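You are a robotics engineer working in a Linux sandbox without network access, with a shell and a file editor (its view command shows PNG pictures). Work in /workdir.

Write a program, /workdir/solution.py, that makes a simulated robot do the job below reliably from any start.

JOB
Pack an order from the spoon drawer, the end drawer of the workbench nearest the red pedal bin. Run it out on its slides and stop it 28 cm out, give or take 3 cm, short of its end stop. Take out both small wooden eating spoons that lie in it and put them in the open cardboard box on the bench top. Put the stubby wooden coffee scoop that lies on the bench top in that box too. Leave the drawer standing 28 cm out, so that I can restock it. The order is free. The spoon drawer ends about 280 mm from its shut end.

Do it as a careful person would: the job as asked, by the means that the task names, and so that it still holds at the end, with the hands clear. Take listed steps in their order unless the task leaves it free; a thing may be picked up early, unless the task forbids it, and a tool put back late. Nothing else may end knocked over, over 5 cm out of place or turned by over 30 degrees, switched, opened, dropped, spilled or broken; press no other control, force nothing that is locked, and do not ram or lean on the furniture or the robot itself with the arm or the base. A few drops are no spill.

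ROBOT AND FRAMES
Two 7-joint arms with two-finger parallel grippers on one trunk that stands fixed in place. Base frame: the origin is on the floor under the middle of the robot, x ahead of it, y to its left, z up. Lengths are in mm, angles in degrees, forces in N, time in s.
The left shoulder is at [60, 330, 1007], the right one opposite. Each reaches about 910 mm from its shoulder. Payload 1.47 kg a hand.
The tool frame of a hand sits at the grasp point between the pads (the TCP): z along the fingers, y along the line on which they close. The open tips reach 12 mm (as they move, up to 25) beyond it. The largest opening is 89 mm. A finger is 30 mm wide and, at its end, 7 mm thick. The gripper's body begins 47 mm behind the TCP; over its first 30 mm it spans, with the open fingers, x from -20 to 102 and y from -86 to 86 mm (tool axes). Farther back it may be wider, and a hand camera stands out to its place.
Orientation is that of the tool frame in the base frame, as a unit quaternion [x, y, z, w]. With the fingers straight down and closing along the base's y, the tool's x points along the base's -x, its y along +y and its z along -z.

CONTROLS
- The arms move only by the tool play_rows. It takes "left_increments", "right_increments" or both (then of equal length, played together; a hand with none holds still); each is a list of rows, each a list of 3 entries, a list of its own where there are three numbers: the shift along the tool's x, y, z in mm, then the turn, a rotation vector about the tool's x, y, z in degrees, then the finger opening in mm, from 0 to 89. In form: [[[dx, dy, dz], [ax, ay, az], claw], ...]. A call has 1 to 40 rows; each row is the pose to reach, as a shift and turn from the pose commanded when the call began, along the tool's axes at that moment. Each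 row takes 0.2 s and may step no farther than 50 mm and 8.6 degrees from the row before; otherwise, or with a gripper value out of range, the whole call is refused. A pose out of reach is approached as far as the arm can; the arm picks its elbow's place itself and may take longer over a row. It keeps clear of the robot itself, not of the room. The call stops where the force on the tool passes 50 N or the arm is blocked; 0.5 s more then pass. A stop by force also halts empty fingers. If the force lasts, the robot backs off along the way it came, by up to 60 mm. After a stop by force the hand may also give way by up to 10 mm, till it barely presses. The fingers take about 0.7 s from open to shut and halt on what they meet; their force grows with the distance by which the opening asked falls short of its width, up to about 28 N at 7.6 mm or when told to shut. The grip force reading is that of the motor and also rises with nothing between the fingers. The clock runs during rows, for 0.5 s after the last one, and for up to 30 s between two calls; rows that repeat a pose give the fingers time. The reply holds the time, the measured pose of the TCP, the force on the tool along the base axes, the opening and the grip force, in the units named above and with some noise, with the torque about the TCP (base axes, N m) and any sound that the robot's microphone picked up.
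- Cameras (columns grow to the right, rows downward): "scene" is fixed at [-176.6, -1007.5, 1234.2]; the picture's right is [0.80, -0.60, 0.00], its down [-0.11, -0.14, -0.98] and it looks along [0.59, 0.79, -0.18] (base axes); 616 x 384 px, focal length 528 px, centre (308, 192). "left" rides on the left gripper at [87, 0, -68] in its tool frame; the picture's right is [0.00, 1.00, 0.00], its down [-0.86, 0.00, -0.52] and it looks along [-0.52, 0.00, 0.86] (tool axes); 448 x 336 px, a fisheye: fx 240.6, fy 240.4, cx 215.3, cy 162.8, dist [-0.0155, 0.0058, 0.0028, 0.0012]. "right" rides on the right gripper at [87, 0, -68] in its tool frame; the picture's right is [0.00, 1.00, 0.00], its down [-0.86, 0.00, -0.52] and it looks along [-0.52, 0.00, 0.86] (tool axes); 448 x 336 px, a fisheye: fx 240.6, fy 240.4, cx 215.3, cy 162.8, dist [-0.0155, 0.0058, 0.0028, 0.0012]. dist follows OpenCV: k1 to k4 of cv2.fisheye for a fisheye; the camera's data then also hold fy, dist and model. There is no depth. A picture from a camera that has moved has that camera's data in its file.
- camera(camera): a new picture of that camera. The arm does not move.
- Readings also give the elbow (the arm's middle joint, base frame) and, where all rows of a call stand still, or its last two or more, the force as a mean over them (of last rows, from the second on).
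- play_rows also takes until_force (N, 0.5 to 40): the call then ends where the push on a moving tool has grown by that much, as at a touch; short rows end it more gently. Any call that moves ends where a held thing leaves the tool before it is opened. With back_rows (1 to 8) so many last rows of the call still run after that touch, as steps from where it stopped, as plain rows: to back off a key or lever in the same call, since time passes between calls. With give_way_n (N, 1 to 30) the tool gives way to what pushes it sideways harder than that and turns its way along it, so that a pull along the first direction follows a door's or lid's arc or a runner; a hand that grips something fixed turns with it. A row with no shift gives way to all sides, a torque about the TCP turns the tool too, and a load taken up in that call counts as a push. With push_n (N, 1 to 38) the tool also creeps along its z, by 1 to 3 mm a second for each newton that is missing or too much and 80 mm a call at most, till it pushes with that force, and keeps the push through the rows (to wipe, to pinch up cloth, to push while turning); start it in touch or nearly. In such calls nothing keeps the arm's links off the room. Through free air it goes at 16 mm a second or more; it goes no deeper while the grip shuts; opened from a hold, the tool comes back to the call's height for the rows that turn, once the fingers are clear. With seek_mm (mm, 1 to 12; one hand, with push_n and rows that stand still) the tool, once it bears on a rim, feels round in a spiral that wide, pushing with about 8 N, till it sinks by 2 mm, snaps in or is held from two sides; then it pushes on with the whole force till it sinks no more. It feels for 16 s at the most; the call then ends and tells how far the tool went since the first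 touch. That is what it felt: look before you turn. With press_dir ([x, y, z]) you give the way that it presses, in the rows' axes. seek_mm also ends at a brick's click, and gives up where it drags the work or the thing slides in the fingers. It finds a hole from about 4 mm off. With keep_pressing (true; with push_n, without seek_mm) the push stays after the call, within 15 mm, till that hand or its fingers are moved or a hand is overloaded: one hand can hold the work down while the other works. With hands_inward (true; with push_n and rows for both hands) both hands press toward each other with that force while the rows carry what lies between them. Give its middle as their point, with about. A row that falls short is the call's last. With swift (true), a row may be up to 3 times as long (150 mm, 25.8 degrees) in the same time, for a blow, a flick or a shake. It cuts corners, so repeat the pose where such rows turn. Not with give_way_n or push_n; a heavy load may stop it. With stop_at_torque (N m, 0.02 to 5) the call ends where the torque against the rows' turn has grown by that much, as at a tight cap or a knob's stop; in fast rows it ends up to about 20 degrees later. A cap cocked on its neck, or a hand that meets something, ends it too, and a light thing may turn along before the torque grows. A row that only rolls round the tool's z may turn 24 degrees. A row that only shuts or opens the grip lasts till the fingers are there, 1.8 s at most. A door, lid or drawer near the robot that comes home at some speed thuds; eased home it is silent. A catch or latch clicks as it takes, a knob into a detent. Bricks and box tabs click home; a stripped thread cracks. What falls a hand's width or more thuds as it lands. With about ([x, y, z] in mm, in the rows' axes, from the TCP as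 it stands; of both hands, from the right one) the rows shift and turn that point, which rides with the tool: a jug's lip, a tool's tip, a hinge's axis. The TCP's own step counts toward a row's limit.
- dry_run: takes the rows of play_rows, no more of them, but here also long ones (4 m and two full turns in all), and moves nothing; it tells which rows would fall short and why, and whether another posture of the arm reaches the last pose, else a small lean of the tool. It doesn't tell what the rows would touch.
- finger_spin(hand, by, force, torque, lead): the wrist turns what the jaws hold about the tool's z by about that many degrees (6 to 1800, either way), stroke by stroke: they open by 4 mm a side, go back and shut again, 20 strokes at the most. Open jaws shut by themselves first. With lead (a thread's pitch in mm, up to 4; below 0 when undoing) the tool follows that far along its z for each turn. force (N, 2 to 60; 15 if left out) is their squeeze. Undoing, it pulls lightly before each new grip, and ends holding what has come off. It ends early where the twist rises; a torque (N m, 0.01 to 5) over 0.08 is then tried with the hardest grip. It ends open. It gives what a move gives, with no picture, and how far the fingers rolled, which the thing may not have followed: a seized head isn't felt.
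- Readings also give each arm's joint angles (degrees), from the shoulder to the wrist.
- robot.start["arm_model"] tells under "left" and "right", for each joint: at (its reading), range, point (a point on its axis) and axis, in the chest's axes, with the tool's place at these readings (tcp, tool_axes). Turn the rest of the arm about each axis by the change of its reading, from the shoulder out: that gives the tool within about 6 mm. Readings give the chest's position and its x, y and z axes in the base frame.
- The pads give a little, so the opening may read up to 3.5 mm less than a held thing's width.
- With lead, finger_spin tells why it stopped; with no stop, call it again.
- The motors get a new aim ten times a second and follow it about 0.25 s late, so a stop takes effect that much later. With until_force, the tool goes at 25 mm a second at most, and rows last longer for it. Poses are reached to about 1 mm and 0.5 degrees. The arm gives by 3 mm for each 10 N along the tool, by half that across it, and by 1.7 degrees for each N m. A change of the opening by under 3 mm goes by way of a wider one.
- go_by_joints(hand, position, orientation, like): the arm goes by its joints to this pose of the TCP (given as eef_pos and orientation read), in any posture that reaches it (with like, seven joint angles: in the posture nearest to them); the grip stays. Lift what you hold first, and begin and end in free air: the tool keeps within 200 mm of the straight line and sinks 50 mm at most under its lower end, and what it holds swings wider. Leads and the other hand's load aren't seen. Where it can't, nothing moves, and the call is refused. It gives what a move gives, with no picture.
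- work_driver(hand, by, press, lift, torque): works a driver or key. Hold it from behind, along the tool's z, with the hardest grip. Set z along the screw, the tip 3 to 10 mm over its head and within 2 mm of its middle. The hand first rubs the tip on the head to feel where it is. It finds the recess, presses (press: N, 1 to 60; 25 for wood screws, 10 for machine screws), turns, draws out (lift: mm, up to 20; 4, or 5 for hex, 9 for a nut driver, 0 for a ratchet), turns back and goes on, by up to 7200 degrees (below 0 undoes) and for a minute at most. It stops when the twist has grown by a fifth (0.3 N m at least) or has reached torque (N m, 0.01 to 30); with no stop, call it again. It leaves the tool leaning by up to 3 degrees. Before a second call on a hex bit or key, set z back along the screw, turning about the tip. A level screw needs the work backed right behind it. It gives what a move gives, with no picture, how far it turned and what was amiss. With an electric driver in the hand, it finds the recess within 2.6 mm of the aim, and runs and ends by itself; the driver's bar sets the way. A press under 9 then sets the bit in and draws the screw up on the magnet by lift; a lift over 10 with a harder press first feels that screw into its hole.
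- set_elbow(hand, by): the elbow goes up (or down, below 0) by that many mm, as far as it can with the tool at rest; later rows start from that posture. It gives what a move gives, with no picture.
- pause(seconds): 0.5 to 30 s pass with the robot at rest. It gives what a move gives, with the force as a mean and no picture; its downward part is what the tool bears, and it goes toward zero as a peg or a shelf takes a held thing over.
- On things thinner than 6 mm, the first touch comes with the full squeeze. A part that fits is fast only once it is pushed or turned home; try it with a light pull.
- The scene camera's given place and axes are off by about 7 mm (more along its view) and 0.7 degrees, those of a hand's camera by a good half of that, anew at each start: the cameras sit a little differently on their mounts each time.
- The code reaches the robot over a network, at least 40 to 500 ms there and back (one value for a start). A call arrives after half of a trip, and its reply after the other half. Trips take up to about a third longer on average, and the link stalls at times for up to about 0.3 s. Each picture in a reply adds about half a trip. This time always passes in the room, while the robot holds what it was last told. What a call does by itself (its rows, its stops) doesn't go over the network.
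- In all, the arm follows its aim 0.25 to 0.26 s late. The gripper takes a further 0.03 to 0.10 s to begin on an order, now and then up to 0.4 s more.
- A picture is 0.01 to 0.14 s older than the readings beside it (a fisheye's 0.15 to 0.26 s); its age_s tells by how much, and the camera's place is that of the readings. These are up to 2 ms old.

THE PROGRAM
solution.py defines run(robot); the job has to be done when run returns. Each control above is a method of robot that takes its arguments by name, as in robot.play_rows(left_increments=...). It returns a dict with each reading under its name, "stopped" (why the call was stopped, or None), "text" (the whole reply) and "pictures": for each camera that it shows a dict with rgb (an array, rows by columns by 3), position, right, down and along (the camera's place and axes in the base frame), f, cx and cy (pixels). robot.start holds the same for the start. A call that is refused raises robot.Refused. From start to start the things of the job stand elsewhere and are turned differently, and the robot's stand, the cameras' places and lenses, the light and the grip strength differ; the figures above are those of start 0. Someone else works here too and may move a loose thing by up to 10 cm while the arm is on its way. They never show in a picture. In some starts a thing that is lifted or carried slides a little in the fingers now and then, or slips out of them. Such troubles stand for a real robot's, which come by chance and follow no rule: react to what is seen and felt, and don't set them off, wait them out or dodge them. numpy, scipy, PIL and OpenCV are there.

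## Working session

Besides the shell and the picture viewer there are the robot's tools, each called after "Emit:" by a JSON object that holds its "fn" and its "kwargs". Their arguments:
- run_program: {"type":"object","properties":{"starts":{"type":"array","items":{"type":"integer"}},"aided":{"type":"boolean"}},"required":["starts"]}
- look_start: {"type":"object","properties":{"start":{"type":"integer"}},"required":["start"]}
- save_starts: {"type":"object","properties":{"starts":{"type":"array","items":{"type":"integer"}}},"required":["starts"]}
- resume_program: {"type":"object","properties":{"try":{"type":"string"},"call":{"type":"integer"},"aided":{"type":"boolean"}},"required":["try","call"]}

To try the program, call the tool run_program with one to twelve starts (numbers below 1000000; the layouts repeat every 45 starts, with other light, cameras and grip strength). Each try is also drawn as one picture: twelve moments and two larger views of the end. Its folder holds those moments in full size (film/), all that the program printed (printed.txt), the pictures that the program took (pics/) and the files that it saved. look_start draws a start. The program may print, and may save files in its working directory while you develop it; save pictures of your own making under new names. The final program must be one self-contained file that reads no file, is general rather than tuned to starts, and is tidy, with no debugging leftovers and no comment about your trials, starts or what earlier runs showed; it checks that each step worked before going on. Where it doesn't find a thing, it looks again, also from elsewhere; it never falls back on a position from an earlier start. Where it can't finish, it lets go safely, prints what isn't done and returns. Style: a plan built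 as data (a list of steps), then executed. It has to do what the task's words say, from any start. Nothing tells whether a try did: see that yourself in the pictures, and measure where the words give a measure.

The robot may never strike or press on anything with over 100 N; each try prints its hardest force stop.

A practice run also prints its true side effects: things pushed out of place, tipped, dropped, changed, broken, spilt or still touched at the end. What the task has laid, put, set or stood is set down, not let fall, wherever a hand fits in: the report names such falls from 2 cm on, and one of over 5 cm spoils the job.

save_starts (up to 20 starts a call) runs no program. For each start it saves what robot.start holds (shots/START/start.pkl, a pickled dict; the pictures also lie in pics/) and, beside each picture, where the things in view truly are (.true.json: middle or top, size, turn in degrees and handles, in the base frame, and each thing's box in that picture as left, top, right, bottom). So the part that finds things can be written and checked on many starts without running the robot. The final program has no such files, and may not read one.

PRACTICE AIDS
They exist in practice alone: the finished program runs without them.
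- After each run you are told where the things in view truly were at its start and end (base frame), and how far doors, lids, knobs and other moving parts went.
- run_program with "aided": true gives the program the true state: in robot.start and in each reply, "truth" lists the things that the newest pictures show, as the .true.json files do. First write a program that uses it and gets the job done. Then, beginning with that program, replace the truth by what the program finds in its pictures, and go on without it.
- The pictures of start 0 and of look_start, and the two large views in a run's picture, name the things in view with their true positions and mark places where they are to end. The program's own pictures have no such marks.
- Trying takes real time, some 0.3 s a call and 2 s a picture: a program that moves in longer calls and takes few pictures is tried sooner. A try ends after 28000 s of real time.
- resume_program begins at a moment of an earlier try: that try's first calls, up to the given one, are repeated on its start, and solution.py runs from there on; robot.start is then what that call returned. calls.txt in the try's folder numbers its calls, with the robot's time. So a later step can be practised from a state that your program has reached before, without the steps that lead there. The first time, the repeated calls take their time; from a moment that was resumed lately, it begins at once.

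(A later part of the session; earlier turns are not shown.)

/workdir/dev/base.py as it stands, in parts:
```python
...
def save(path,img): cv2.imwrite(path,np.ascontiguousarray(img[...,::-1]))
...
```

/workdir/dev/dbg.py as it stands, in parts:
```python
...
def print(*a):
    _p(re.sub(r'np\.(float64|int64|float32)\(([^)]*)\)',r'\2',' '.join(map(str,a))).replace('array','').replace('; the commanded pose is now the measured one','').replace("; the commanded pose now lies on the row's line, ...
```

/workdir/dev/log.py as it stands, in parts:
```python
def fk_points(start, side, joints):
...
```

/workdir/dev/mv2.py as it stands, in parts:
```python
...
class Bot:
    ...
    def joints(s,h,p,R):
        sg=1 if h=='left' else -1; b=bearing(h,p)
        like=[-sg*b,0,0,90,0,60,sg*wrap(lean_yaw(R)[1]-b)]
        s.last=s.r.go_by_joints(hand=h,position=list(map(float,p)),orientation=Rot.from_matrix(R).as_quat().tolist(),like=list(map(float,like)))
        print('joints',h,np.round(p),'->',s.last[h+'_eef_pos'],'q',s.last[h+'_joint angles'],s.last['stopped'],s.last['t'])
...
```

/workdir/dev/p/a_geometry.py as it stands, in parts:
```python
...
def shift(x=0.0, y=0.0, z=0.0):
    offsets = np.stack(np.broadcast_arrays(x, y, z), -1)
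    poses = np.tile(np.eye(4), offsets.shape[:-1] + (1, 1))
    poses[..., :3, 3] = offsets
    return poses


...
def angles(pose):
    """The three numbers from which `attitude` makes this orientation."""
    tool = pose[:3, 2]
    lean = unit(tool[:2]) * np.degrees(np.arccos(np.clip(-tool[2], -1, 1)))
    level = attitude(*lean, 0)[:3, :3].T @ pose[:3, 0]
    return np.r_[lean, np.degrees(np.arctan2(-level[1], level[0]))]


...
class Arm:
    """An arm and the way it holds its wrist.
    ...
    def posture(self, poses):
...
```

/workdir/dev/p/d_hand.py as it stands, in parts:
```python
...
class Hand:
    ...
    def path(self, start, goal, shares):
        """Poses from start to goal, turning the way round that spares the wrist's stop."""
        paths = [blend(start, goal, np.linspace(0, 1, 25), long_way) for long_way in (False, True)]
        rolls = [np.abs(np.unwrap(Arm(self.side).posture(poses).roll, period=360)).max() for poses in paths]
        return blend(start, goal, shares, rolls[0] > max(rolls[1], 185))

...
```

Emit:
{"fn": "run_program", "kwargs": {"starts": [169,170,113,133]}}

```text
start 169: the program ran to its end; ended at 832 s after 362 calls; force stops 0; side effects: eating was dropped, not set down; scoop was dropped, not set down; finished eating spoon was let fall 14 cm into its place; finished coffee scoop was let fall 14 cm into its place; picture: runs/036_start169/film.png
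truly, at the start (base frame, mm): spoon drawer middle [866.0, 48.0, 723.0], slid to 0.0 (shut 0.0, open 330.0); order box middle [842.0, -113.0, 925.0], turned -83.0 degrees; finished coffee scoop middle [846.0, 276.0, 890.0], turned -72.0 degrees
truly, at the end (base frame, mm): spoon drawer middle [584.0, 48.0, 723.0], slid to 281.9 (shut 0.0, open 330.0); order box middle [843.0, -110.0, 925.0], turned -86.0 degrees; finished coffee scoop middle [929.0, 319.0, 890.0], turned -105.0 degrees
truly, parts that move: spoon drawer slides from 0 (shut) to 330 (open) mm: 0 at the start, 0 to 304.2 on the way, 281.9 at the end; scoop drawer slides from 0 (shut) to 330 (open) mm: 0 at the start, 0 to 0 on the way, 0 at the end
]), ([ 64., 59., -182.])] ('left', 'carry', 40, ([ 40., 1., -179.]), (56.5, False, 0, ([ -6., -10., 60.])))
 wrist 92 -103 [-125. -140.]
 close [(0.84, 1.4), (0.84, 1.3)]
 floor True 0.7
 width 40.5 40.6
 laid True 2.0 0 39.8
 spoon [([-109., -9., -182.]), ([ 61., 58., -182.])] ('right', 'carry', 2, ([14., 27., 62.]), (-45.0, True, 6, ([ 13., 24., 127.])))
 wrist 100 43 [35. 35.]
 close [(0.99, 1.0)]
 floor True 0.2
 width 15.5 16.9
pack both spoons, attempt 4: the right hand did not arrive (stopped in row 6 (right hand): the held thing left the tool)
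 box spoon [1.0]
The spoon that slipped has fallen into the box.
 flip True [-82.5, -9.6, 87.3, 102.1, -123.6, -30.7, 84.0] 132
 spoon [([ 61., 58., -182.])] ('left^', 'nudge', 3, ([ 52., -28., -68.]), False)
 slid 301.4 None [2.9, -1.5, -0.8] [ 45. -0. -90.]
 flip True [-65.1, -28.8, 70.6, 98.9, -146.7, -38.5, 52.1] 86
 spoon [([ 45., 58., -182.])] ('left^', 'nudge', -11, ([ 52., -8., -128.]), False)
 wrist 90 50 [83. 74.]
 close [(0.76, 3.7), (0.75, 3.7)]
 touch -0.3 0 0 [0.9, -0.6, -0.8]
 nudged stopped in row 12 (left hand): TOUCH 52
 spoon [([ -4., 66., -182.])] ('left', 'nudge', -14, ([ 36., -5., -128.]), False)
 wrist 73 -100 [-106. -109.]
 close [(0.98, 1.6)]
 touch -0.3 0 0 [-0.3, 1.0, 1.1]
 nudged stopped in row 9 (left hand): TOUCH 33
 spoon [([ -30., 65., -182.])] ('left', 'carry', 32, ([ 10., -47., -83.]), (56.5, False, 0, ([24., 42., 60.])))
 wrist 100 -95 [-73. -74.]
 floor True 0.5
 width 40.2 40.6
pack both spoons, attempt 5: the left hand did not arrive (stopped in row 17 (left hand): the held thing left the tool)
 box spoon [1.0]
 box spoon [1.0]
 spoon [([-181., 52., -182.])] ('right', 'carry', 16, ([-6., 0., 86.]), (-57.0, True, 18, ([18., 18., 65.])))
 wrist 100 32 [42. 39.]
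 close [(0.72, 1.9)]
 floor True -1.4
 width 16.2 16.9
 entry [(0.87, ([-1.2, 5.8]), 7)] 0.57
 laid False -0.0 18 13.9
 box spoon [0.97, 0.88]
 scoop [([171., 227., 0.])] ('left', 'carry', 9, ([ 17., -37., 109.]), (-38, True, 10, ([ 28., -19., 37.])))
 wrist 100 101 [97. 98.]
 close [(0.87, 9.1)]
 floor True 0.4
 width 19.5 19.1
pack the coffee scoop, attempt 1: the left hand did not arrive (stopped in row 12 (left hand): the held thing left the tool)
 box scoop [0.82, 0.81]
The scoop that slipped has fallen into the box.
 rim 17.9 [0.9, 0.3, 2.8] 22.6
 slid None 2.5658549666359756 [-0.4, 0.1, 2.5]
 box at [1.7 1.7] 4
 slid 280.1 None [-2.6, 0.7, 2.5] [ 45. 0. -90.]
The drawer stands 281 mm out.
The order is packed.

start 170: the program ran to its end; ended at 1033 s after 362 calls; force stops 0; side effects: spoon drawer is still touched; pressed on bench with the arm or base; picture: runs/036_start170/film.png
truly, at the start (base frame, mm): spoon drawer middle [866.0, -2.0, 723.0], slid to 0.0 (shut 0.0, open 330.0); order box middle [832.0, -53.0, 925.0], turned 0.0 degrees; finished coffee scoop middle [759.0, 128.0, 890.0], turned 44.0 degrees
truly, at the end (base frame, mm): spoon drawer middle [575.0, -2.0, 723.0], slid to 290.6 (shut 0.0, open 330.0); finished eating spoon middle [741.0, 18.0, 704.0], turned 90.0 degrees; order box middle [826.0, -76.0, 925.0], turned -14.0 degrees; finished coffee scoop middle [759.0, 128.0, 890.0], turned 44.0 degrees; scoop drawer middle [866.0, -402.0, 723.0], slid to 0.0 (shut 0.0, open 330.0)
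truly, parts that move: spoon drawer slides from 0 (shut) to 330 (open) mm: 0 at the start, 0 to 301.6 on the way, 290.6 at the end; scoop drawer slides from 0 (shut) to 330 (open) mm: 0 at the start, 0 to 0 on the way, 0 at the end
 not arrive (stopped in row 1 (right hand): the arm was blocked (hand on something outside))
pack both spoons, attempt 14: the left hand did not arrive (stopped in row 1 (right hand): the arm was blocked (hand on something outside))
pack both spoons, attempt 15: the left hand did not arrive (stopped in row 1 (right hand): the arm was blocked (hand on something outside))
pack both spoons, attempt 16: the left hand did not arrive (stopped in row 1 (right hand): the arm was blocked (hand on something outside))
pack the coffee scoop, attempt 1: the left hand did not arrive (stopped in row 1 (right hand): the arm was blocked (hand on something outside))
pack the coffee scoop, attempt 2: the left hand did not arrive (stopped in row 1 (right hand): the arm was blocked (hand on something outside))
pack the coffee scoop, attempt 3: the left hand did not arrive (stopped in row 1 (right hand): the arm was blocked (hand on something outside))
pack the coffee scoop, attempt 4: the left hand did not arrive (stopped in row 1 (right hand): the arm was blocked (hand on something outside))
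pack the coffee scoop, attempt 5: the left hand did not arrive (stopped in row 1 (right hand): the arm was blocked (hand on something outside))
pack the coffee scoop, attempt 6: the left hand did not arrive (stopped in row 1 (right hand): the arm was blocked (hand on something outside))
pack the coffee scoop, attempt 7: the left hand did not arrive (stopped in row 1 (right hand): the arm was blocked (forearm on something outside))
pack the coffee scoop, attempt 8: the left hand did not arrive (stopped in row 1 (right hand): the arm was blocked (forearm on something outside))
pack the coffee scoop, attempt 9: the left hand did not arrive (stopped in row 1 (right hand): the arm was blocked (forearm on something outside))
pack the coffee scoop, attempt 10: the left hand did not arrive (stopped in row 1 (right hand): the arm was blocked (forearm on something outside))
leave the drawer 28 cm out, attempt 1: the left hand did not arrive (stopped in row 1 (right hand): the arm was blocked (forearm on something outside))
leave the drawer 28 cm out, attempt 2: the left hand did not arrive (stopped in row 1 (right hand): the arm was blocked (forearm on something outside))
leave the drawer 28 cm out, attempt 3: the left hand did not arrive (stopped in row 1 (right hand): the arm was blocked (forearm on something outside))
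Not done: pack both spoons; pack the coffee scoop; leave the drawer 28 cm out

start 113: the program ran to its end; ended at 1011 s after 414 calls; force stops 0; side effects: none; picture: runs/036_start113/film.png
truly, at the start (base frame, mm): spoon drawer middle [866.0, 48.0, 723.0], slid to 0.0 (shut 0.0, open 330.0); order box middle [827.0, -186.0, 925.0], turned -96.0 degrees; finished coffee scoop middle [831.0, 225.0, 890.0], turned -56.0 degrees
truly, at the end (base frame, mm): spoon drawer middle [583.0, 48.0, 723.0], slid to 282.4 (shut 0.0, open 330.0); order box middle [830.0, -186.0, 925.0], turned -99.0 degrees
truly, parts that move: spoon drawer slides from 0 (shut) to 330 (open) mm: 0 at the start, 0 to 304.7 on the way, 282.4 at the end; scoop drawer slides from 0 (shut) to 330 (open) mm: 0 at the start, 0 to 0 on the way, 0 at the end
th 15.6 16.9
 laid True 9.2 1 15.6
 spoon [([-111., -1., -182.]), ([-212., -8., -182.])] ('right', 'carry', 3, ([ 0., -15., -89.]), (-57.0, True, 8, ([ 17., 21., 116.])))
 wrist 100 -137 [-134. -134.]
 close [(1.0, 3.2)]
 floor True -0.5
 width 17.0 16.9
 entry [(0.96, ([4.9, 1.1]), 6)] 0.54
 laid False -2.3 8 17.0
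 dry right [1, 3] right hand would fall short: row 1 (row 1: the arm is stretched; short by 30.0 mm and 0.0 degrees; another posture of the arm reaches the last pose)
 box spoon [1.0]
 spoon [([-212., -8., -182.])] ('left', 'nudge', -25, ([-17., 31., 44.]), False)
 wrist 100 56 [85. 85.]
 close [(0.99, 0.6)]
 touch 6.4 9.0 0 [0.3, -0.4, 0.2]
 nudged stopped in row 3 (left hand): TOUCH 4
 spoon [([-207., -8., -182.])] ('left', 'nudge', -22, ([-24., 1., 89.]), False)
 wrist 100 98 [118. 118.]
 close [(0.99, 0.5)]
 touch 8.4 9.0 0 [0.1, 0.5, 0.0]
 touch 7.6 9.0 None [0.0, -0.5, 0.6]
 nudged stopped in row 3 (left hand): TOUCH 6
 spoon [([-199., -9., -182.])] ('left', 'nudge', -27, ([-34., -12., 89.]), False)
 wrist 100 98 [112. 112.]
 close [(0.98, 0.6)]
 touch -0.7 0 0 [0.4, 0.2, 0.5]
 nudged None 44
 spoon [([-156., -11., -182.])] ('left', 'carry', 11, ([ -0., 0., -97.]), (-45.0, False, 2, ([ -0., -0., -60.])))
 wrist 100 -57 [-68. -68.]
 close [(0.96, 1.4)]
 floor True -1.4
 width 16.3 16.9
 laid False -1.7 2 16.3
 spoon [([-111., 0., -182.])] ('right', 'carry', 5, ([ 8., -13., -60.]), (-57.0, True, 8, ([ 17., 20., 115.])))
 wrist 100 -90 [-109. -107.]
 close [(0.99, 2.1)]
 floor True -0.6
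 width 17.1 16.9
 entry [(0.95, ([5.3, 0.3]), 6)] 0.54
 laid False -0.1 8 17.1
 dry right [1, 3] right hand would fall short: row 1 (row 1: joint 1 at its end (1 is at the shoulder); short by 15.0 mm and 0.0 degrees; another posture of the arm reaches the last pose)
 box spoon [0.95, 0.94]
 scoop [([158., 178., 0.])] ('left', 'carry', 10, ([ 17., -25., -57.]), (-38, False, 1, ([-0., 24., 90.])))
 wrist 100 -49 [-59. -59.]
 close [(0.96, 8.5)]
 floor True 0.0
 width 18.8 19.1
 laid True 6.6 1 18.8
 scoop [([-109., -9., -182.])] ('right', 'carry', 2, ([ -0., -0., -89.]), (-38, True, 8, ([24., 8., 37.])))
 wrist 100 -136 [-123. -123.]
 close [(0.92, 3.6)]
 floor True -1.2
 width 18.8 19.1
 entry [(0.86, ([6.2, 3.5]), 8)] 0.65
 laid True 15.2 8 18.8
 box scoop [0.95]
 rim 17.9 [0.6, -0.4, 0.4] 27.9
 slid None 1.4901198600170975 [0.1, 0.2, 3.2]
 box at [ 1. -0.1] 1
 slid 280.4 None [-1.4, 2.0, -2.8] [ 45. 0. -90.]
The drawer stands 281 mm out.
The order is packed.

start 133: the program ran to its end; ended at 677 s after 283 calls; force stops 0; side effects: none; picture: runs/036_start133/film.png
truly, at the start (base frame, mm): spoon drawer middle [766.0, -52.0, 723.0], slid to 0.0 (shut 0.0, open 330.0); order box middle [723.0, -170.0, 925.0], turned -170.0 degrees; finished coffee scoop middle [775.0, 224.0, 890.0], turned 28.0 degrees
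truly, at the end (base frame, mm): spoon drawer middle [485.0, -52.0, 723.0], slid to 280.9 (shut 0.0, open 330.0); order box middle [724.0, -169.0, 925.0], turned -169.0 degrees; finished eating spoon middle [723.0, -177.0, 901.0], turned -16.0 degrees
truly, parts that move: spoon drawer slides from 0 (shut) to 330 (open) mm: 0 at the start, 0 to 300.8 on the way, 280.9 at the end; scoop drawer slides from 0 (shut) to 330 (open) mm: 0 at the start, 0 to 0 on the way, 0 at the end
 slid 277.9 None [2.2, -5.1, -0.1] [ 45. -0. -90.]
The drawer stands 279 mm out.
 spoon [([-186., 81., -182.]), ([ 84., -91., -182.])] ('left', 'nudge', -24, ([-17., -32., -43.]), False)
 wrist 100 -27 [-17. -17.]
 close [(0.98, 1.4)]
 touch 6.5 9.0 0 [0.6, -0.2, 0.0]
 nudged stopped in row 6 (left hand): TOUCH 18
 spoon [([-171., 81., -182.]), ([ 86., -90., -182.])] ('left', 'nudge', -22, ([-18., -16., 2.]), False)
 wrist 100 27 [32. 32.]
 close [(0.95, 0.9)]
pack both spoons, attempt 1: the left hand did not arrive (stopped in row 2 (left hand): TOUCH)
 spoon [([-170., 80., -182.]), ([ 86., -90., -182.])] ('left', 'nudge', -22, ([ -24., -1., -133.]), False)
 wrist 100 -91 [-98. -98.]
 close [(0.99, 2.2)]
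pack both spoons, attempt 2: the left hand did not arrive (stopped in row 2 (left hand): TOUCH)
 spoon [([-170., 80., -182.]), ([ 86., -90., -182.])] ('left', 'nudge', -22, ([-23., 7., 2.]), False)
 wrist 100 25 [42. 42.]
 close [(0.97, 0.5)]
 touch 0.8 0 0 [0.3, -0.2, 0.2]
 nudged None 70
 spoon [([-126., 101., -182.]), ([ 86., -90., -182.])] ('right', 'carry', 3, ([-11., 10., 138.]), (-57.0, True, 8, ([ 25., -10., 43.])))
 wrist 73 101 [105. 105.]
 close [(0.99, 0.4)]
 floor True -0.6
 width 17.0 16.9
 entry [(0.86, ([ 5.8, -1. ]), 7)] 0.53
 laid False 0.1 8 17.0
 box spoon [1.0, 1.0]
 spoon [([ 86., -91., -182.])] None
 slid 300.3 None [2.6, 0.0, 0.4] [ 45. -0. -90.]
 spoon [([ 63., -90., -182.])] ('left', 'carry', 20, ([ 40., -7., 177.]), (56.5, False, 0, ([ -6., -10., 60.])))
 wrist 95 -95 [-115. -132.]
 close [(0.89, 1.3), (0.89, 1.2)]
 floor True 0.3
 width 40.0 40.6
 laid True 2.6 0 39.7
 spoon [([-106., -4., -182.])] ('right', 'carry', 4, ([ 7., 13., 61.]), (-57.0, True, 8, ([ 19., 18., -22.])))
 wrist 100 46 [35. 35.]
 close [(0.97, 1.3)]
 floor True -0.6
 width 16.8 16.9
 entry [(0.84, ([-1.9, 1.1]), 2)] 0.51
 laid False -0.4 8 16.8
 box spoon [0.98, 0.98, 0.87]
 scoop [([200., 273., 0.])] ('right', 'carry', 4, ([35., 20., 30.]), (-46, True, 4, ([20., 1., 57.])))
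 wrist 100 -19 [ -7. -10.]
 close [(0.99, 7.3)]
 floor True 0.8
 width 19.3 20.0
 entry [(0.82, ([-0.1, -0.5]), 2)] 0.64
 laid True 16.8 4 19.3
 box scoop [0.96]
 slid 281.0 None [-2.6, 2.1, 1.5] [ 45. 0. -90.]
The drawer stands 281 mm out.
The order is packed.
```

```bash
cd /workdir; head -24 runs/036_start169/printed.txt | cut -c1-200; echo; python3 - <<'EOF'
import json,numpy as np
exec(open('dev/p/a_geometry.py').read())
rows=[json.loads(l) for l in open('runs/036_start169/joints.txt')]
times={int(l.split()[0]):l.split()[1] for l in open('runs/036_start169/calls.txt')}
def P(r):
    p=shift(*r[3]); p[:3,:3]=Rotation.from_quat(r[4]).as_matrix(); return p
for i,r in enumerate(rows):
    if r[-1] and 'left the tool' in r[-1]:
        for q in rows[i-7:i+1]: print(q[0],times[q[0]],q[2],np.round(q[3]),np.round(angles(P(q))),q[7],q[9],(q[-1] or '')[:50])
        print()
EOF
grep -n "left the tool\|slipped\|laid" runs/031_start80/printed.txt | cut -c1-170
```

```text
 slid 279.6 None [2.5, -2.5, 2.5] [ 45. -0. -90.]
The drawer stands 278 mm out.
 rim 18.4 [-0.8, 0.4, 0.0] 22.9
 slid None 1.313814170897547 [-0.4, -0.4, 0.2]
 box at [6. 2.6] 8
 spoon [([ 68., 58., -182.]), ([ 78., -70., -182.])] ('left', 'carry', 23, ([ 40., 6., -179.]), (56.5, False, 0, ([ -0., -12., 90.])))
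 wrist 96 -106 [-126. -140.]
 close [(0.92, 1.5), (0.92, 1.7)]
pack both spoons, attempt 1: the left hand did not arrive (stopped in row 6 (left hand): TOUCH)
 spoon [([ 68., 58., -182.]), ([ 77., -71., -182.])] ('left', 'carry', 32, ([ 40., 6., -179.]), (56.5, False, 0, ([ -0., -12., 90.])))
 wrist 89 -114 [-126. -140.]
 close [(0.91, 1.0), (0.91, 0.9)]
pack both spoons, attempt 2: the left hand did not arrive (stopped in row 5 (left hand): TOUCH)
 spoon [([ 68., 59., -182.]), ([ 77., -70., -182.])] ('left', 'carry', 43, ([ 40., 6., -179.]), (56.5, False, 0, ([ -0., -12., 90.])))
 wrist 88 -115 [-126. -140.]
 close [(0.92, 1.1), (0.92, 1.1)]
 floor True 0.5
 width 40.0 40.6
pack both spoons, attempt 3: the left hand did not arrive (stopped in row 2 (left hand): the held thing left the tool)
 box spoon []
 box spoon []
 spoon [([ 55., -73., -182.]), ([ 64., 59., -182.])] ('left', 'carry', 40, ([ 40., 1., -179.]), (56.5, False, 0, ([ -6., -10., 60.])))
 wrist 92 -103 [-125. -140.]
 close [(0.84, 1.4), (0.84, 1.3)]

99 219.0 left [506. -23. 866.] [  40.    6. -179.] [-0.2, 0.7, -0.5] 60.8 
101 228.4 left [672. -24. 743.] [  40.    6. -179.] [0.0, 0.2, 0.2] 60.8 
102 230.1 left [685. -22. 729.] [  40.    6. -179.] [0.0, -0.2, 0.5] 60.8 
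103 231.7 left [686. -21. 726.] [  40.    6. -179.] [0.6, 0.2, 0.3] 60.8 stopped in row 5 (left hand): the force on the too
104 232.9 left [685. -21. 728.] [  40.    6. -179.] [0.5, -0.1, 0.3] 60.8 
105 234.6 left [685. -21. 728.] [  40.    6. -179.] [-1.4, -0.2, 0.7] 40.0 
106 236.4 left [671. -23. 743.] [  40.    6. -179.] [-1.1, -0.2, 0.2] 40.0 
107 238.3 left [650. -24. 757.] [  40.    5. -179.] [0.2, -0.8, 0.7] 0.0 stopped in row 2 (left hand): the held thing left 

175 402.3 right [540.  -1. 728.] [14. 26. 62.] [-0.5, -0.5, -0.6] 15.5 
176 404.1 right [533. -11. 745.] [14. 26. 62.] [-0.4, 0.1, -0.4] 15.5 
177 408.1 right [539.  -1. 822.] [14. 27. 62.] [-1.0, -0.1, 0.1] 15.5 
178 412.1 right [5.38e+02 1.00e+00 1.07e+03] [14. 26. 62.] [0.0, 0.0, -0.2] 15.5 
179 415.8 right [ 560.   50. 1069.] [ 12.  24. 127.] [-0.3, -0.4, -0.1] 15.5 
180 417.4 right [ 560.   50. 1131.] [ 12.  24. 127.] [-0.5, -0.1, -0.2] 15.5 
181 420.6 right [ 712. -172. 1129.] [ 12.  23. 127.] [0.2, -0.5, -0.5] 15.5 
182 422.1 right [ 767. -159. 1045.] [ 12.  24. 127.] [-0.2, 0.4, -1.2] 0.0 stopped in row 6 (right hand): the held thing left

257 614.5 left [637.  80. 740.] [ 10. -47. -83.] [-0.3, -0.5, -0.5] 60.8 
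258 616.2 left [642.  65. 729.] [ 10. -48. -83.] [0.4, -0.3, -0.7] 60.8 
259 617.8 left [642.  66. 726.] [ 10. -48. -83.] [-0.3, -0.6, 1.1] 60.8 stopped in row 5 (left hand): the force on the too
260 618.9 left [642.  66. 727.] [ 10. -48. -83.] [-0.1, 0.4, -0.3] 60.8 
261 620.5 left [641.  66. 727.] [ 10. -48. -83.] [0.4, 0.3, 0.6] 40.2 
262 622.2 left [638.  80. 740.] [ 10. -47. -83.] [0.1, -0.2, 0.2] 40.2 
263 627.2 left [581.  65. 821.] [ 10. -47. -83.] [0.5, 1.0, 0.0] 40.2 
264 631.3 left [ 582.   66. 1070.] [ 10. -47. -83.] [-0.1, -0.7, 0.2] 0.1 stopped in row 17 (left hand): the held thing left

315 738.4 left [828. 320. 913.] [ 18. -36. 111.] [-0.5, -0.2, -0.2] 38.6 
316 740.0 left [829. 320. 910.] [ 18. -36. 111.] [-0.7, -0.2, 0.7] 38.6 stopped in row 5 (left hand): the force on the too
317 741.1 left [829. 320. 911.] [ 18. -36. 111.] [0.6, -0.5, -0.2] 38.6 
318 742.7 left [828. 319. 911.] [ 18. -36. 111.] [0.3, 0.2, 1.5] 19.5 
319 744.5 left [822. 334. 925.] [ 18. -36. 111.] [-0.1, -0.5, 0.5] 19.5 
320 749.4 left [ 767.  316. 1004.] [ 17. -37. 109.] [0.3, 0.1, -0.3] 19.5 
321 751.2 left [ 766.  317. 1071.] [ 17. -36. 109.] [0.4, -0.2, 0.1] 19.5 
322 754.1 left [ 767.  315. 1075.] [ 24. -25.  61.] [0.0, 0.4, -0.7] 0.2 stopped in row 12 (left hand): the held thing left

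35:pack both spoons, attempt 4: the right hand did not arrive (stopped in row 3 (right hand): the held thing left the tool)
40:pack both spoons, attempt 5: the right hand did not arrive (stopped in row 15 (right hand): the held thing left the tool)
46: laid True 93.8 8 0.3
47:pack both spoons, attempt 6: the spoon did not come down (stopped in row 1 (right hand): the held thing left the tool)
63: laid False -0.3 1 14.8
68:pack both spoons, attempt 7: the right hand did not arrive (stopped in row 21 (right hand): the held thing left the tool)
74: laid False 0.8 6 15.7
85: laid True 115.5 0 0.0
86:pack the coffee scoop, attempt 2: the scoop did not come down (stopped in row 2 (left hand): the held thing left the tool)
93:pack the coffee scoop, attempt 3: the right hand did not arrive (stopped in row 3 (right hand): the held thing left the tool)
99: laid True 14.6 8 18.0
```

```bash
cd /workdir; head -62 runs/036_start170/printed.txt | cut -c1-200
```

```text
 slid 280.1 None [2.9, -3.8, 0.0] [ 45. -1. -90.]
The drawer stands 280 mm out.
 spoon [([ 68., -143., -182.]), ([ 89., 20., -182.])] None
 slid 300.4 None [3.6, -1.0, 2.6] [ 45. -0. -90.]
 spoon [([ 48., -143., -182.]), ([ 68., 20., -182.])] ('right', 'nudge', -23, ([ 25., -47., 173.]), False)
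 wrist 100 118 [132. 139.]
 close [(0.96, 3.0)]
 touch 7.7 9.0 0 [-0.1, 0.2, 1.0]
 nudged None 69
 flip True [-14.4, 3.7, 39.2, 99.6, -144.9, -17.2, 103.7] 138
 spoon [([ 67., 20., -182.]), ([ 46., -133., -182.])] ('left^', 'nudge', -2, ([ 51., -38., -72.]), False)
 wrist 65 95 [135. 129.]
 touch 8.2 9.0 0 [0.3, -0.3, 0.3]
 touch 5.1 9.0 None [0.1, -0.2, 0.4]
 nudged stopped in row 4 (left hand): TOUCH 13
 spoon [([ 46., -134., -182.]), ([ 53., 20., -182.])] ('left', 'nudge', -20, ([36., -3., 66.]), False)
 wrist 81 88 [114. 110.]
 close [(0.99, 2.0)]
 touch 6.8 9.0 0 [0.1, -0.1, 1.4]
 nudged None 68
 flip True [-96.0, -46.6, 93.1, 64.1, -147.1, -54.5, 79.3] 106
 spoon [([ 54., 19., -182.]), ([ 46., -116., -182.])] ('left^', 'nudge', -17, ([ 53., 1., -119.]), False)
 wrist 86 79 [103. 95.]
 close [(0.85, 2.6)]
pack both spoons, attempt 1: the left hand did not arrive (stopped in row 1 (left hand): TOUCH)
 spoon [([ 47., -116., -182.]), ([ 62., 20., -182.])] ('right', 'nudge', -18, ([ 14., -33., 138.]), False)
 wrist 100 97 [105. 107.]
 close [(0.99, 2.3)]
 touch 1.0 0 0 [-1.0, -0.3, 0.7]
 nudged None 69
 spoon [([ 52., -94., -182.]), ([ 62., 20., -182.])] ('right', 'carry', 7, ([ 36., -17., 154.]), (-57.0, True, 12, ([ 23., 22., 135.])))
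 wrist 100 94 [108. 119.]
 close [(0.95, 2.8), (0.95, 2.5)]
 floor True 0.7
 width 16.5 16.9
 entry [(0.9, ([0.9, 0.9]), 1)] 0.73
 laid False -1.5 12 16.5
 box spoon [1.0]
 flip True [-10.1, -4.8, 29.1, 112.7, -112.3, -20.6, 71.5] 137
 cannot follow Arm(side='left', flipped=True) nudge
 flip True [-61.7, 8.1, 83.0, 104.0, -134.9, -20.0, 85.2] 128
 spoon [([ 62., 19., -182.])] ('right^', 'nudge', -1, ([48., 42., 76.]), False)
 wrist 55 -77 [-126. -121.]
 close [(0.97, 2.6)]
 touch 17.8 9.0 0 [14.5, 181.0, -1137.5]
 touch 18.3 9.0 stopped in row 1 (right hand): the arm was blocked (hand on something outside) [5.9, 69.1, -1157.7]
 nudged stopped in row 1 (right hand): the arm was blocked (hand on something outside) 0
pack both spoons, attempt 2: the left hand did not arrive (stopped in row 1 (right hand): the arm was blocked (hand on something outside))
pack both spoons, attempt 3: the left hand did not arrive (stopped in row 1 (right hand): the arm was blocked (hand on something outside))
pack both spoons, attempt 4: the left hand did not arrive (stopped in row 1 (right hand): the arm was blocked (hand on something outside))
pack both spoons, attempt 5: the left hand did not arrive (stopped in row 1 (right hand): the arm was blocked (hand on something outside))
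pack both spoons, attempt 6: the left hand did not arrive (stopped in row 1 (right hand): the arm was blocked (hand on something outside))
pack both spoons, attempt 7: the left hand did not arrive (stopped in row 1 (right hand): the arm was blocked (hand on something outside))
pack both spoons, attempt 8: the left hand did not arrive (stopped in row 1 (right hand): the arm was blocked (hand on something outside))
pack both spoons, attempt 9: the left hand did not arrive (stopped in row 1 (right hand): the arm was blocked (hand on something outside))
pack both spoons, attempt 10: the left hand did not arrive (stopped in row 1 (right hand): the arm was blocked (hand on something outside))
pack both spoons, attempt 11: the left hand did not arrive (stopped in row 1 (right hand): the arm was blocked (hand on something outside))
pack both spoons, attempt 12: the left hand did not arrive (stopped in row 1 (right hand): the arm was blocked (hand on something outside))
pack both spoons, attempt 13: the left hand did not arrive (stopped in row 1 (right hand): the arm was blocked (hand on something outside))
pack both spoons, attempt 14: the left hand did not arrive (stopped in row 1 (right hand): the arm was blocked (hand on something outside))
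pack both spoons, attempt 15: the left hand did not arrive (stopped in row 1 (right hand): the arm was blocked (hand on something outside))
pack both spoons, attempt 16: the left hand did not arrive (stopped in row 1 (right hand): the arm was blocked (hand on something outside))
```

View /workdir/runs/036_start170/film.png

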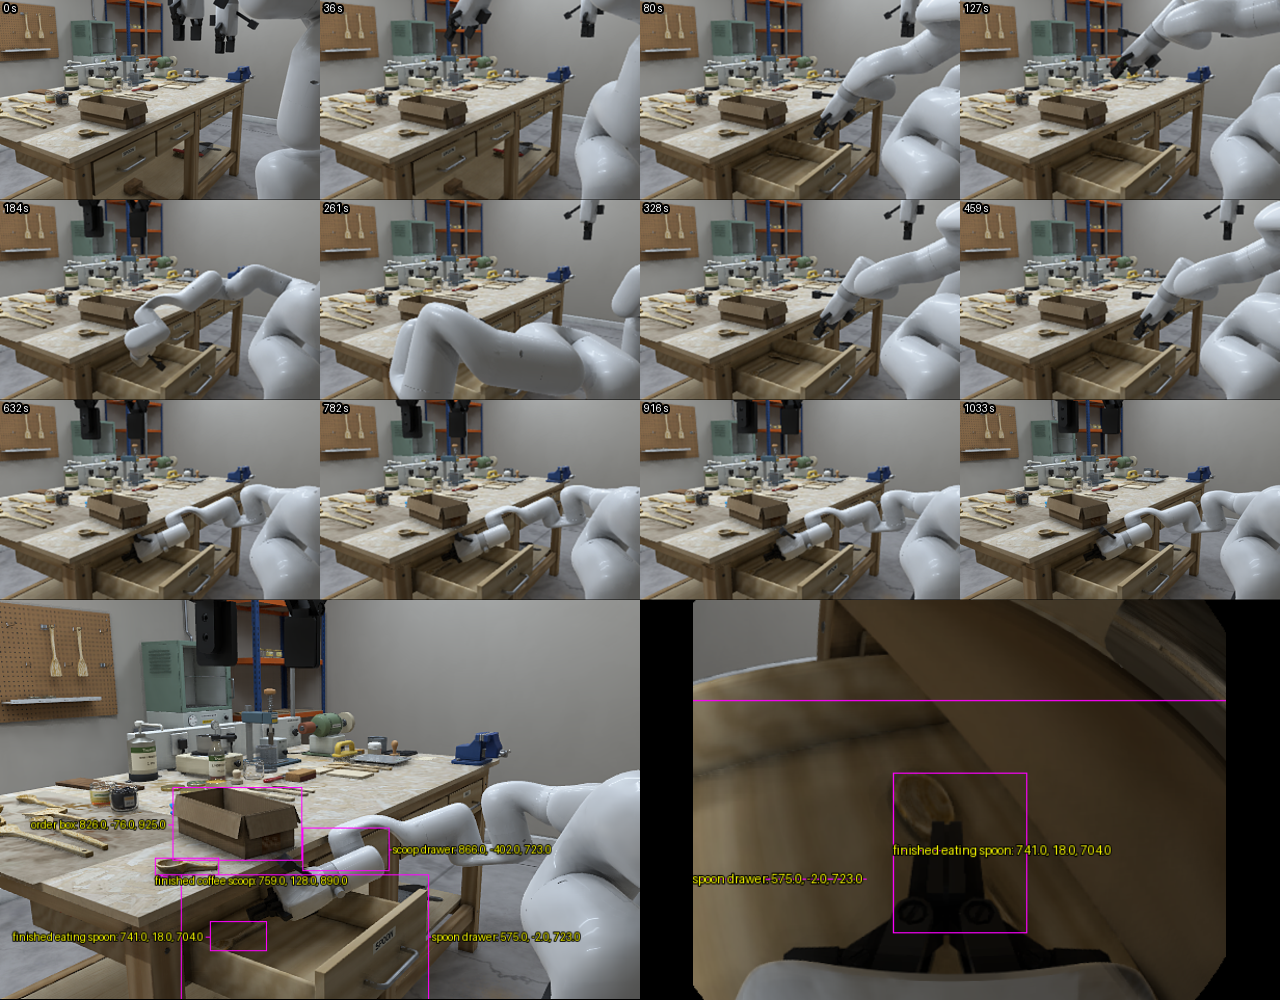

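```bash
cd /workdir; cat > dev/jl.py <<'EOF'
import json,sys,numpy as np
exec(open('/workdir/dev/p/a_geometry.py').read())
np.set_printoptions(suppress=True,linewidth=200)
def P(r):
    p=shift(*r[3]); p[:3,:3]=Rotation.from_quat(r[4]).as_matrix(); return p
def load(d): return [json.loads(l) for l in open(d+'/joints.txt')]
if __name__=='__main__':
    d=sys.argv[1]; a,b=map(int,sys.argv[2:4])
    times={int(l.split()[0]):l.split()[1] for l in open(d+'/calls.txt')}
    for q in load(d):
        if a<=q[0]<=b: print(q[0],times.get(q[0]),q[1][:2],q[2][0],np.round(q[3]),np.round(angles(P(q))),np.round(q[5]),q[7],q[8],q[9],(q[-1] or '')[8:70])
EOF
python3 - <<'EOF'
import sys; sys.path.insert(0,'/workdir/dev')
from jl import *
r=load('/workdir/runs/036_start170'); print([q[0] for q in r if abs(q[7][2])>50][:3])
EOF
python3 dev/jl.py runs/036_start170 195 232
```

```text
[240, 241, 242]
195 499.4 pl r [668. -69. 727.] [ 36. -17. 155.] [ 11.  52.  24.  93. -87.  47. -62.] [-0.1, 0.3, 0.4] [0.0, 0.0, 0.0] 36.8 
196 502.2 pl r [668. -69. 727.] [ 36. -17. 155.] [ 11.  52.  24.  93. -87.  47. -62.] [-0.3, 0.0, 0.5] [-0.04, 0.03, -0.01] 16.5 
197 504.3 pl r [654. -64. 742.] [ 36. -17. 155.] [ 11.  48.  25.  96. -86.  47. -61.] [-0.1, -0.1, -0.2] [0.0, 0.01, -0.04] 16.5 
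198 512.9 pl r [514. -69. 866.] [ 36. -17. 155.] [  8.  15.  35. 126. -70.  48. -62.] [0.6, 0.2, 0.0] [0.03, 0.04, -0.02] 16.5 
199 516.8 pl r [ 517.  -69. 1070.] [ 36. -17. 154.] [  6.  -4.  36. 114. -40.  60. -94.] [0.0, 0.4, 1.0] [-0.01, 0.02, 0.03] 16.5 
200 520.3 pl r [ 561.   -2. 1094.] [ 23.  22. 135.] [   4.    1.   28.  107.   10.   41. -109.] [-0.9, -0.2, -0.6] [0.02, 0.04, 0.03] 16.5 
201 522.0 pl r [ 560.   -2. 1129.] [ 23.  22. 135.] [   4.    1.   28.  102.    9.   47. -108.] [0.4, 0.4, -0.8] [-0.01, 0.0, 0.0] 16.5 
202 524.7 pl r [ 736.  -57. 1131.] [ 23.  23. 135.] [   5.   34.   23.   58.    0.   61. -114.] [-0.1, -0.5, -0.4] [0.02, 0.02, 0.01] 16.5 
203 526.5 pl r [ 781.  -37. 1078.] [ 23.  22. 135.] [  10.   49.   21.   40.   -3.   63. -114.] [0.5, 0.2, -0.6] [0.01, -0.02, 0.02] 16.5 
205 534.5 pl r [781. -36. 926.] [ 23.  22. 135.] [   6.   48.   22.   68.   -3.   37. -116.] [-0.1, 0.3, 0.7] [-0.03, -0.05, 0.05] 16.5 
206 536.5 pl r [780. -36. 926.] [ 23.  22. 135.] [   6.   48.   22.   68.   -3.   37. -116.] [0.5, -0.7, -0.5] [-0.02, -0.01, 0.0] 27.4 
207 540.1 pl r [ 784.  -38. 1080.] [ 23.  23. 134.] [  10.   50.   22.   38.   -4.   64. -113.] [-0.2, -0.2, -0.7] [0.02, -0.02, 0.0] 27.4 
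209 546.3 pl r [ 744. -119. 1085.] [28. 18. 19.] [ 12.  25.   4.  78.  12.  46. -10.] [0.3, 0.3, -0.2] [-0.03, 0.01, -0.02] 88.7 
211 550.0 pl r [ 713. -119. 1131.] [28. 18. 19.] [12. 18.  4. 80. 11. 51. -8.] [0.3, 0.4, 0.6] [-0.02, 0.03, -0.01] 88.7 
212 552.2 go r [ 300. -480. 1250.] [ 0. -0. -0.] [-30. -26.  -1.  93.  -0. 112. -31.] [0.1, 0.0, 0.3] [0.02, 0.01, -0.01] 88.7 
214 557.5 pl l [ 560.   94. 1246.] [38. -5.  0.] [-33. -16.  52.  96.   4.  56.  22.] [0.0, 0.2, -0.5] [0.01, -0.02, 0.01] 88.4 
217 563.0 pl l [ 590.  261. 1218.] [32.  0. -0.] [-33. -13.  36. 100.   6.  59.   3.] [0.3, 0.6, 0.4] [0.01, 0.0, 0.05] 88.4 
220 569.2 pl l [ 509.    7. 1196.] [ 40. -25. -25.] [-16. -23.  45. 116.  27.  35.  -8.] [-0.3, 0.8, -0.1] [-0.01, 0.03, -0.02] 88.4 
223 575.4 pl l [443.  -2. 926.] [32. -0. -0.] [-42. -34.  88. 135.  23.  26.  33.] [-0.1, 1.0, -0.3] [0.03, -0.01, 0.0] 88.4 
225 581.5 pl l [ 413.   -1. 1131.] [32. -0. -0.] [-25. -39.  58. 116.  17.  59.  29.] [0.5, 0.2, 0.0] [0.01, 0.01, 0.0] 88.4 
226 583.8 go l [ 300.  480. 1250.] [ 0. -0.  0.] [-31. -26.  -1.  93.  -0. 113. -32.] [0.7, -1.2, 0.3] [0.01, -0.01, 0.01] 88.4 
227 588.2 go l [ 536.    6. 1140.] [ 50. -40. -74.] [ -10.   -5.   29.  113. -112.  -21.   72.] [1.1, -0.6, 0.4] [-0.01, -0.04, -0.03] 88.4 
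228 592.6 go l [ 300.  480. 1250.] [ 0.  0. -0.] [-30. -26.  -1.  93.  -1. 112. -31.] [0.8, -0.4, 0.4] [-0.01, -0.01, -0.04] 88.4 
229 593.8 go l [ 300.  480. 1250.] [ 0.  0. -0.] [-30. -26.  -1.  93.  -1. 112. -31.] [0.6, 0.1, 1.2] [0.01, 0.02, 0.04] 88.4 
230 594.9 go r [ 300. -480. 1250.] [-0. -0. -0.] [-30. -26.  -1.  93.  -1. 112. -31.] [-0.1, 1.0, 0.6] [0.03, -0.03, -0.01] 88.7 
231 600.0 go r [ 566.  -34. 1140.] [48. 42. 76.] [ -62.    8.   83.  104. -135.  -20.   85.] [0.7, 0.0, -0.1] [0.01, -0.03, 0.0] 88.7 
```

```bash
cd /workdir; python3 dev/jl.py runs/036_start170 231 252; python3 - <<'EOF'
import sys,pickle; sys.path.insert(0,'/workdir/dev')
from jl import *
exec(open('/workdir/dev/log.py').read().split('class Logged')[0])
st=pickle.load(open('/workdir/shots/0/start.pkl','rb'))
for q in load('/workdir/runs/036_start170'):
    if 231<=q[0]<=244: 
        p=fk_points(st,q[2],q[5]); print(q[0],'wrist',np.round(p[4]-[670,-2,880]),'elbow',np.round(p[3]-[670,-2,880]),'est',np.round(Arm('right',True).posture(P(q)).wrist-[670,-2,880]))
EOF
```

```text
231 600.0 go r [ 566.  -34. 1140.] [48. 42. 76.] [ -62.    8.   83.  104. -135.  -20.   85.] [0.7, 0.0, -0.1] [0.01, -0.03, 0.0] 88.7 
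234 602.7 pl r [ 607.  -34. 1070.] [49. 42. 76.] [ -43.   23.   68.  106. -138.   -8.   77.] [0.5, 0.5, -0.9] [0.01, -0.03, -0.01] 0.0 
235 606.6 pl r [605. -32. 863.] [48. 42. 76.] [ -42.   60.   69.  117. -165.   20.   72.] [0.2, -0.4, -0.7] [-0.01, -0.03, -0.02] 0.0 
236 609.4 pl r [606. -34. 828.] [48. 42. 76.] [ -43.   68.   68.  116. -168.   22.   67.] [0.1, -1.5, 0.0] [0.01, 0.02, 0.02] 0.0 
238 616.1 pl r [684. -31. 737.] [48. 42. 76.] [ -35.   93.   67.   91. -168.   15.   46.] [0.4, 0.0, 0.2] [-0.01, -0.01, -0.01] 0.0 
239 619.0 pl r [726. -31. 736.] [49. 42. 75.] [ -29.   95.   67.   78. -161.    9.   40.] [0.3, -0.2, 1.0] [0.01, 0.03, 0.01] 0.0 
240 627.2 pl r [734. -31. 739.] [51. 42. 74.] [ -29.   97.   69.   76. -168.    9.   45.] [14.5, 181.0, -1137.5] [52.96, -37.0, -8.18] 0.0 in row 9 (right hand): the arm was blocked (hand on something 
241 631.8 pl r [733. -31. 740.] [51. 42. 74.] [ -29.   97.   69.   76. -168.    8.   45.] [5.7, 67.8, -1157.9] [60.39, -39.76, -1.36] 0.0 in row 1 (right hand): the arm was blocked (hand on something 
242 633.7 pl r [733. -31. 740.] [51. 42. 74.] [ -29.   97.   69.   76. -168.    8.   45.] [5.9, 69.1, -1157.7] [60.41, -39.58, -1.26] 0.0 in row 1 (right hand): the arm was blocked (hand on something 
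243 635.7 pl r [733. -31. 740.] [51. 42. 74.] [ -29.   97.   70.   76. -168.    8.   45.] [6.4, 67.9, -1157.2] [60.44, -39.47, -1.05] 0.0 in row 1 (right hand): the arm was blocked (hand on something 
244 637.7 pl r [733. -30. 740.] [51. 42. 74.] [ -29.   97.   70.   76. -168.    8.   45.] [6.8, 67.3, -1156.2] [60.48, -39.41, -1.03] 0.0 in row 1 (right hand): the arm was blocked (hand on something 
245 640.2 pl r [732. -30. 740.] [51. 42. 74.] [ -29.   97.   70.   76. -168.    8.   45.] [6.3, 66.1, -1156.3] [60.61, -39.43, -0.98] 0.0 in row 1 (right hand): the arm was blocked (hand on something 
246 642.2 pl r [732. -30. 740.] [51. 42. 74.] [ -29.   97.   70.   76. -168.    8.   45.] [5.6, 64.0, -1157.2] [60.66, -39.42, -0.87] 0.0 in row 1 (right hand): the arm was blocked (hand on something 
247 644.2 pl r [732. -30. 740.] [51. 43. 74.] [ -29.   97.   70.   76. -168.    8.   45.] [5.7, 61.9, -1157.7] [60.75, -39.39, -0.84] 0.0 in row 1 (right hand): the arm was blocked (hand on something 
248 646.7 pl r [732. -30. 740.] [51. 42. 74.] [ -29.   97.   70.   76. -168.    8.   46.] [4.2, 59.7, -1157.1] [60.88, -39.5, -0.7] 0.0 in row 1 (right hand): the arm was blocked (hand on something 
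249 648.6 go r [732. -30. 740.] [51. 42. 74.] [ -29.   97.   70.   76. -168.    8.   46.] [4.0, 57.0, -1158.1] [61.04, -39.6, -0.63] 0.0 (right hand): the arm was blocked (hand on something outside);
250 651.2 pl r [732. -30. 740.] [51. 43. 73.] [ -29.   97.   70.   76. -168.    8.   46.] [2.9, 53.5, -1157.9] [61.12, -39.66, -0.54] 0.0 in row 1 (right hand): the arm was blocked (hand on something 
251 655.7 pl r [732. -30. 741.] [51. 43. 73.] [ -29.   97.   70.   76. -168.    8.   46.] [1.9, 46.1, -1158.4] [61.43, -39.84, -0.33] 0.0 in row 1 (right hand): the arm was blocked (hand on something 
252 657.7 go r [732. -30. 741.] [51. 43. 73.] [ -29.   97.   70.   76. -168.    8.   46.] [0.8, 43.8, -1159.5] [61.55, -39.92, -0.24] 0.0 (right hand): the arm was blocked (hand on something outside);
231 wrist [-215. -216.  403.] elbow [-542. -345.  416.] est [-233. -174.  433.]
234 wrist [-176. -221.  324.] elbow [-481. -381.  390.] est [-191. -175.  363.]
235 wrist [-177. -224.  111.] elbow [-382. -468.  258.] est [-192. -173.  156.]
236 wrist [-177. -230.   71.] elbow [-372. -481.  220.] est [-191. -177.  121.]
238 wrist [-107. -235.  -45.] elbow [-343. -456.   92.] est [-111. -177.   28.]
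239 wrist [ -71. -234.  -53.] elbow [-332. -425.   83.] est [ -70. -176.   27.]
240 wrist [ -67. -239.  -56.] elbow [-334. -426.   73.] est [ -72. -176.   23.]
241 wrist [ -67. -239.  -58.] elbow [-334. -426.   72.] est [ -71. -177.   23.]
242 wrist [ -67. -239.  -58.] elbow [-334. -426.   72.] est [ -71. -177.   24.]
243 wrist [ -66. -239.  -57.] elbow [-334. -426.   72.] est [ -71. -177.   24.]
244 wrist [ -66. -239.  -57.] elbow [-334. -426.   72.] est [ -71. -177.   24.]
```

```bash
cd /workdir; python3 -c "
from PIL import Image
a=Image.open('runs/036_start170/film/08_632s.png');b=Image.open('runs/036_start170/film/11_1033s.png')
W=Image.new('RGB',(1400,560))
for i,im in enumerate([a,b]): W.paste(im.crop((200,160,500,400)).resize((700,560),Image.LANCZOS),(i*700,0))
W.save('pics/t.png')"
```

```text
(no output)
```

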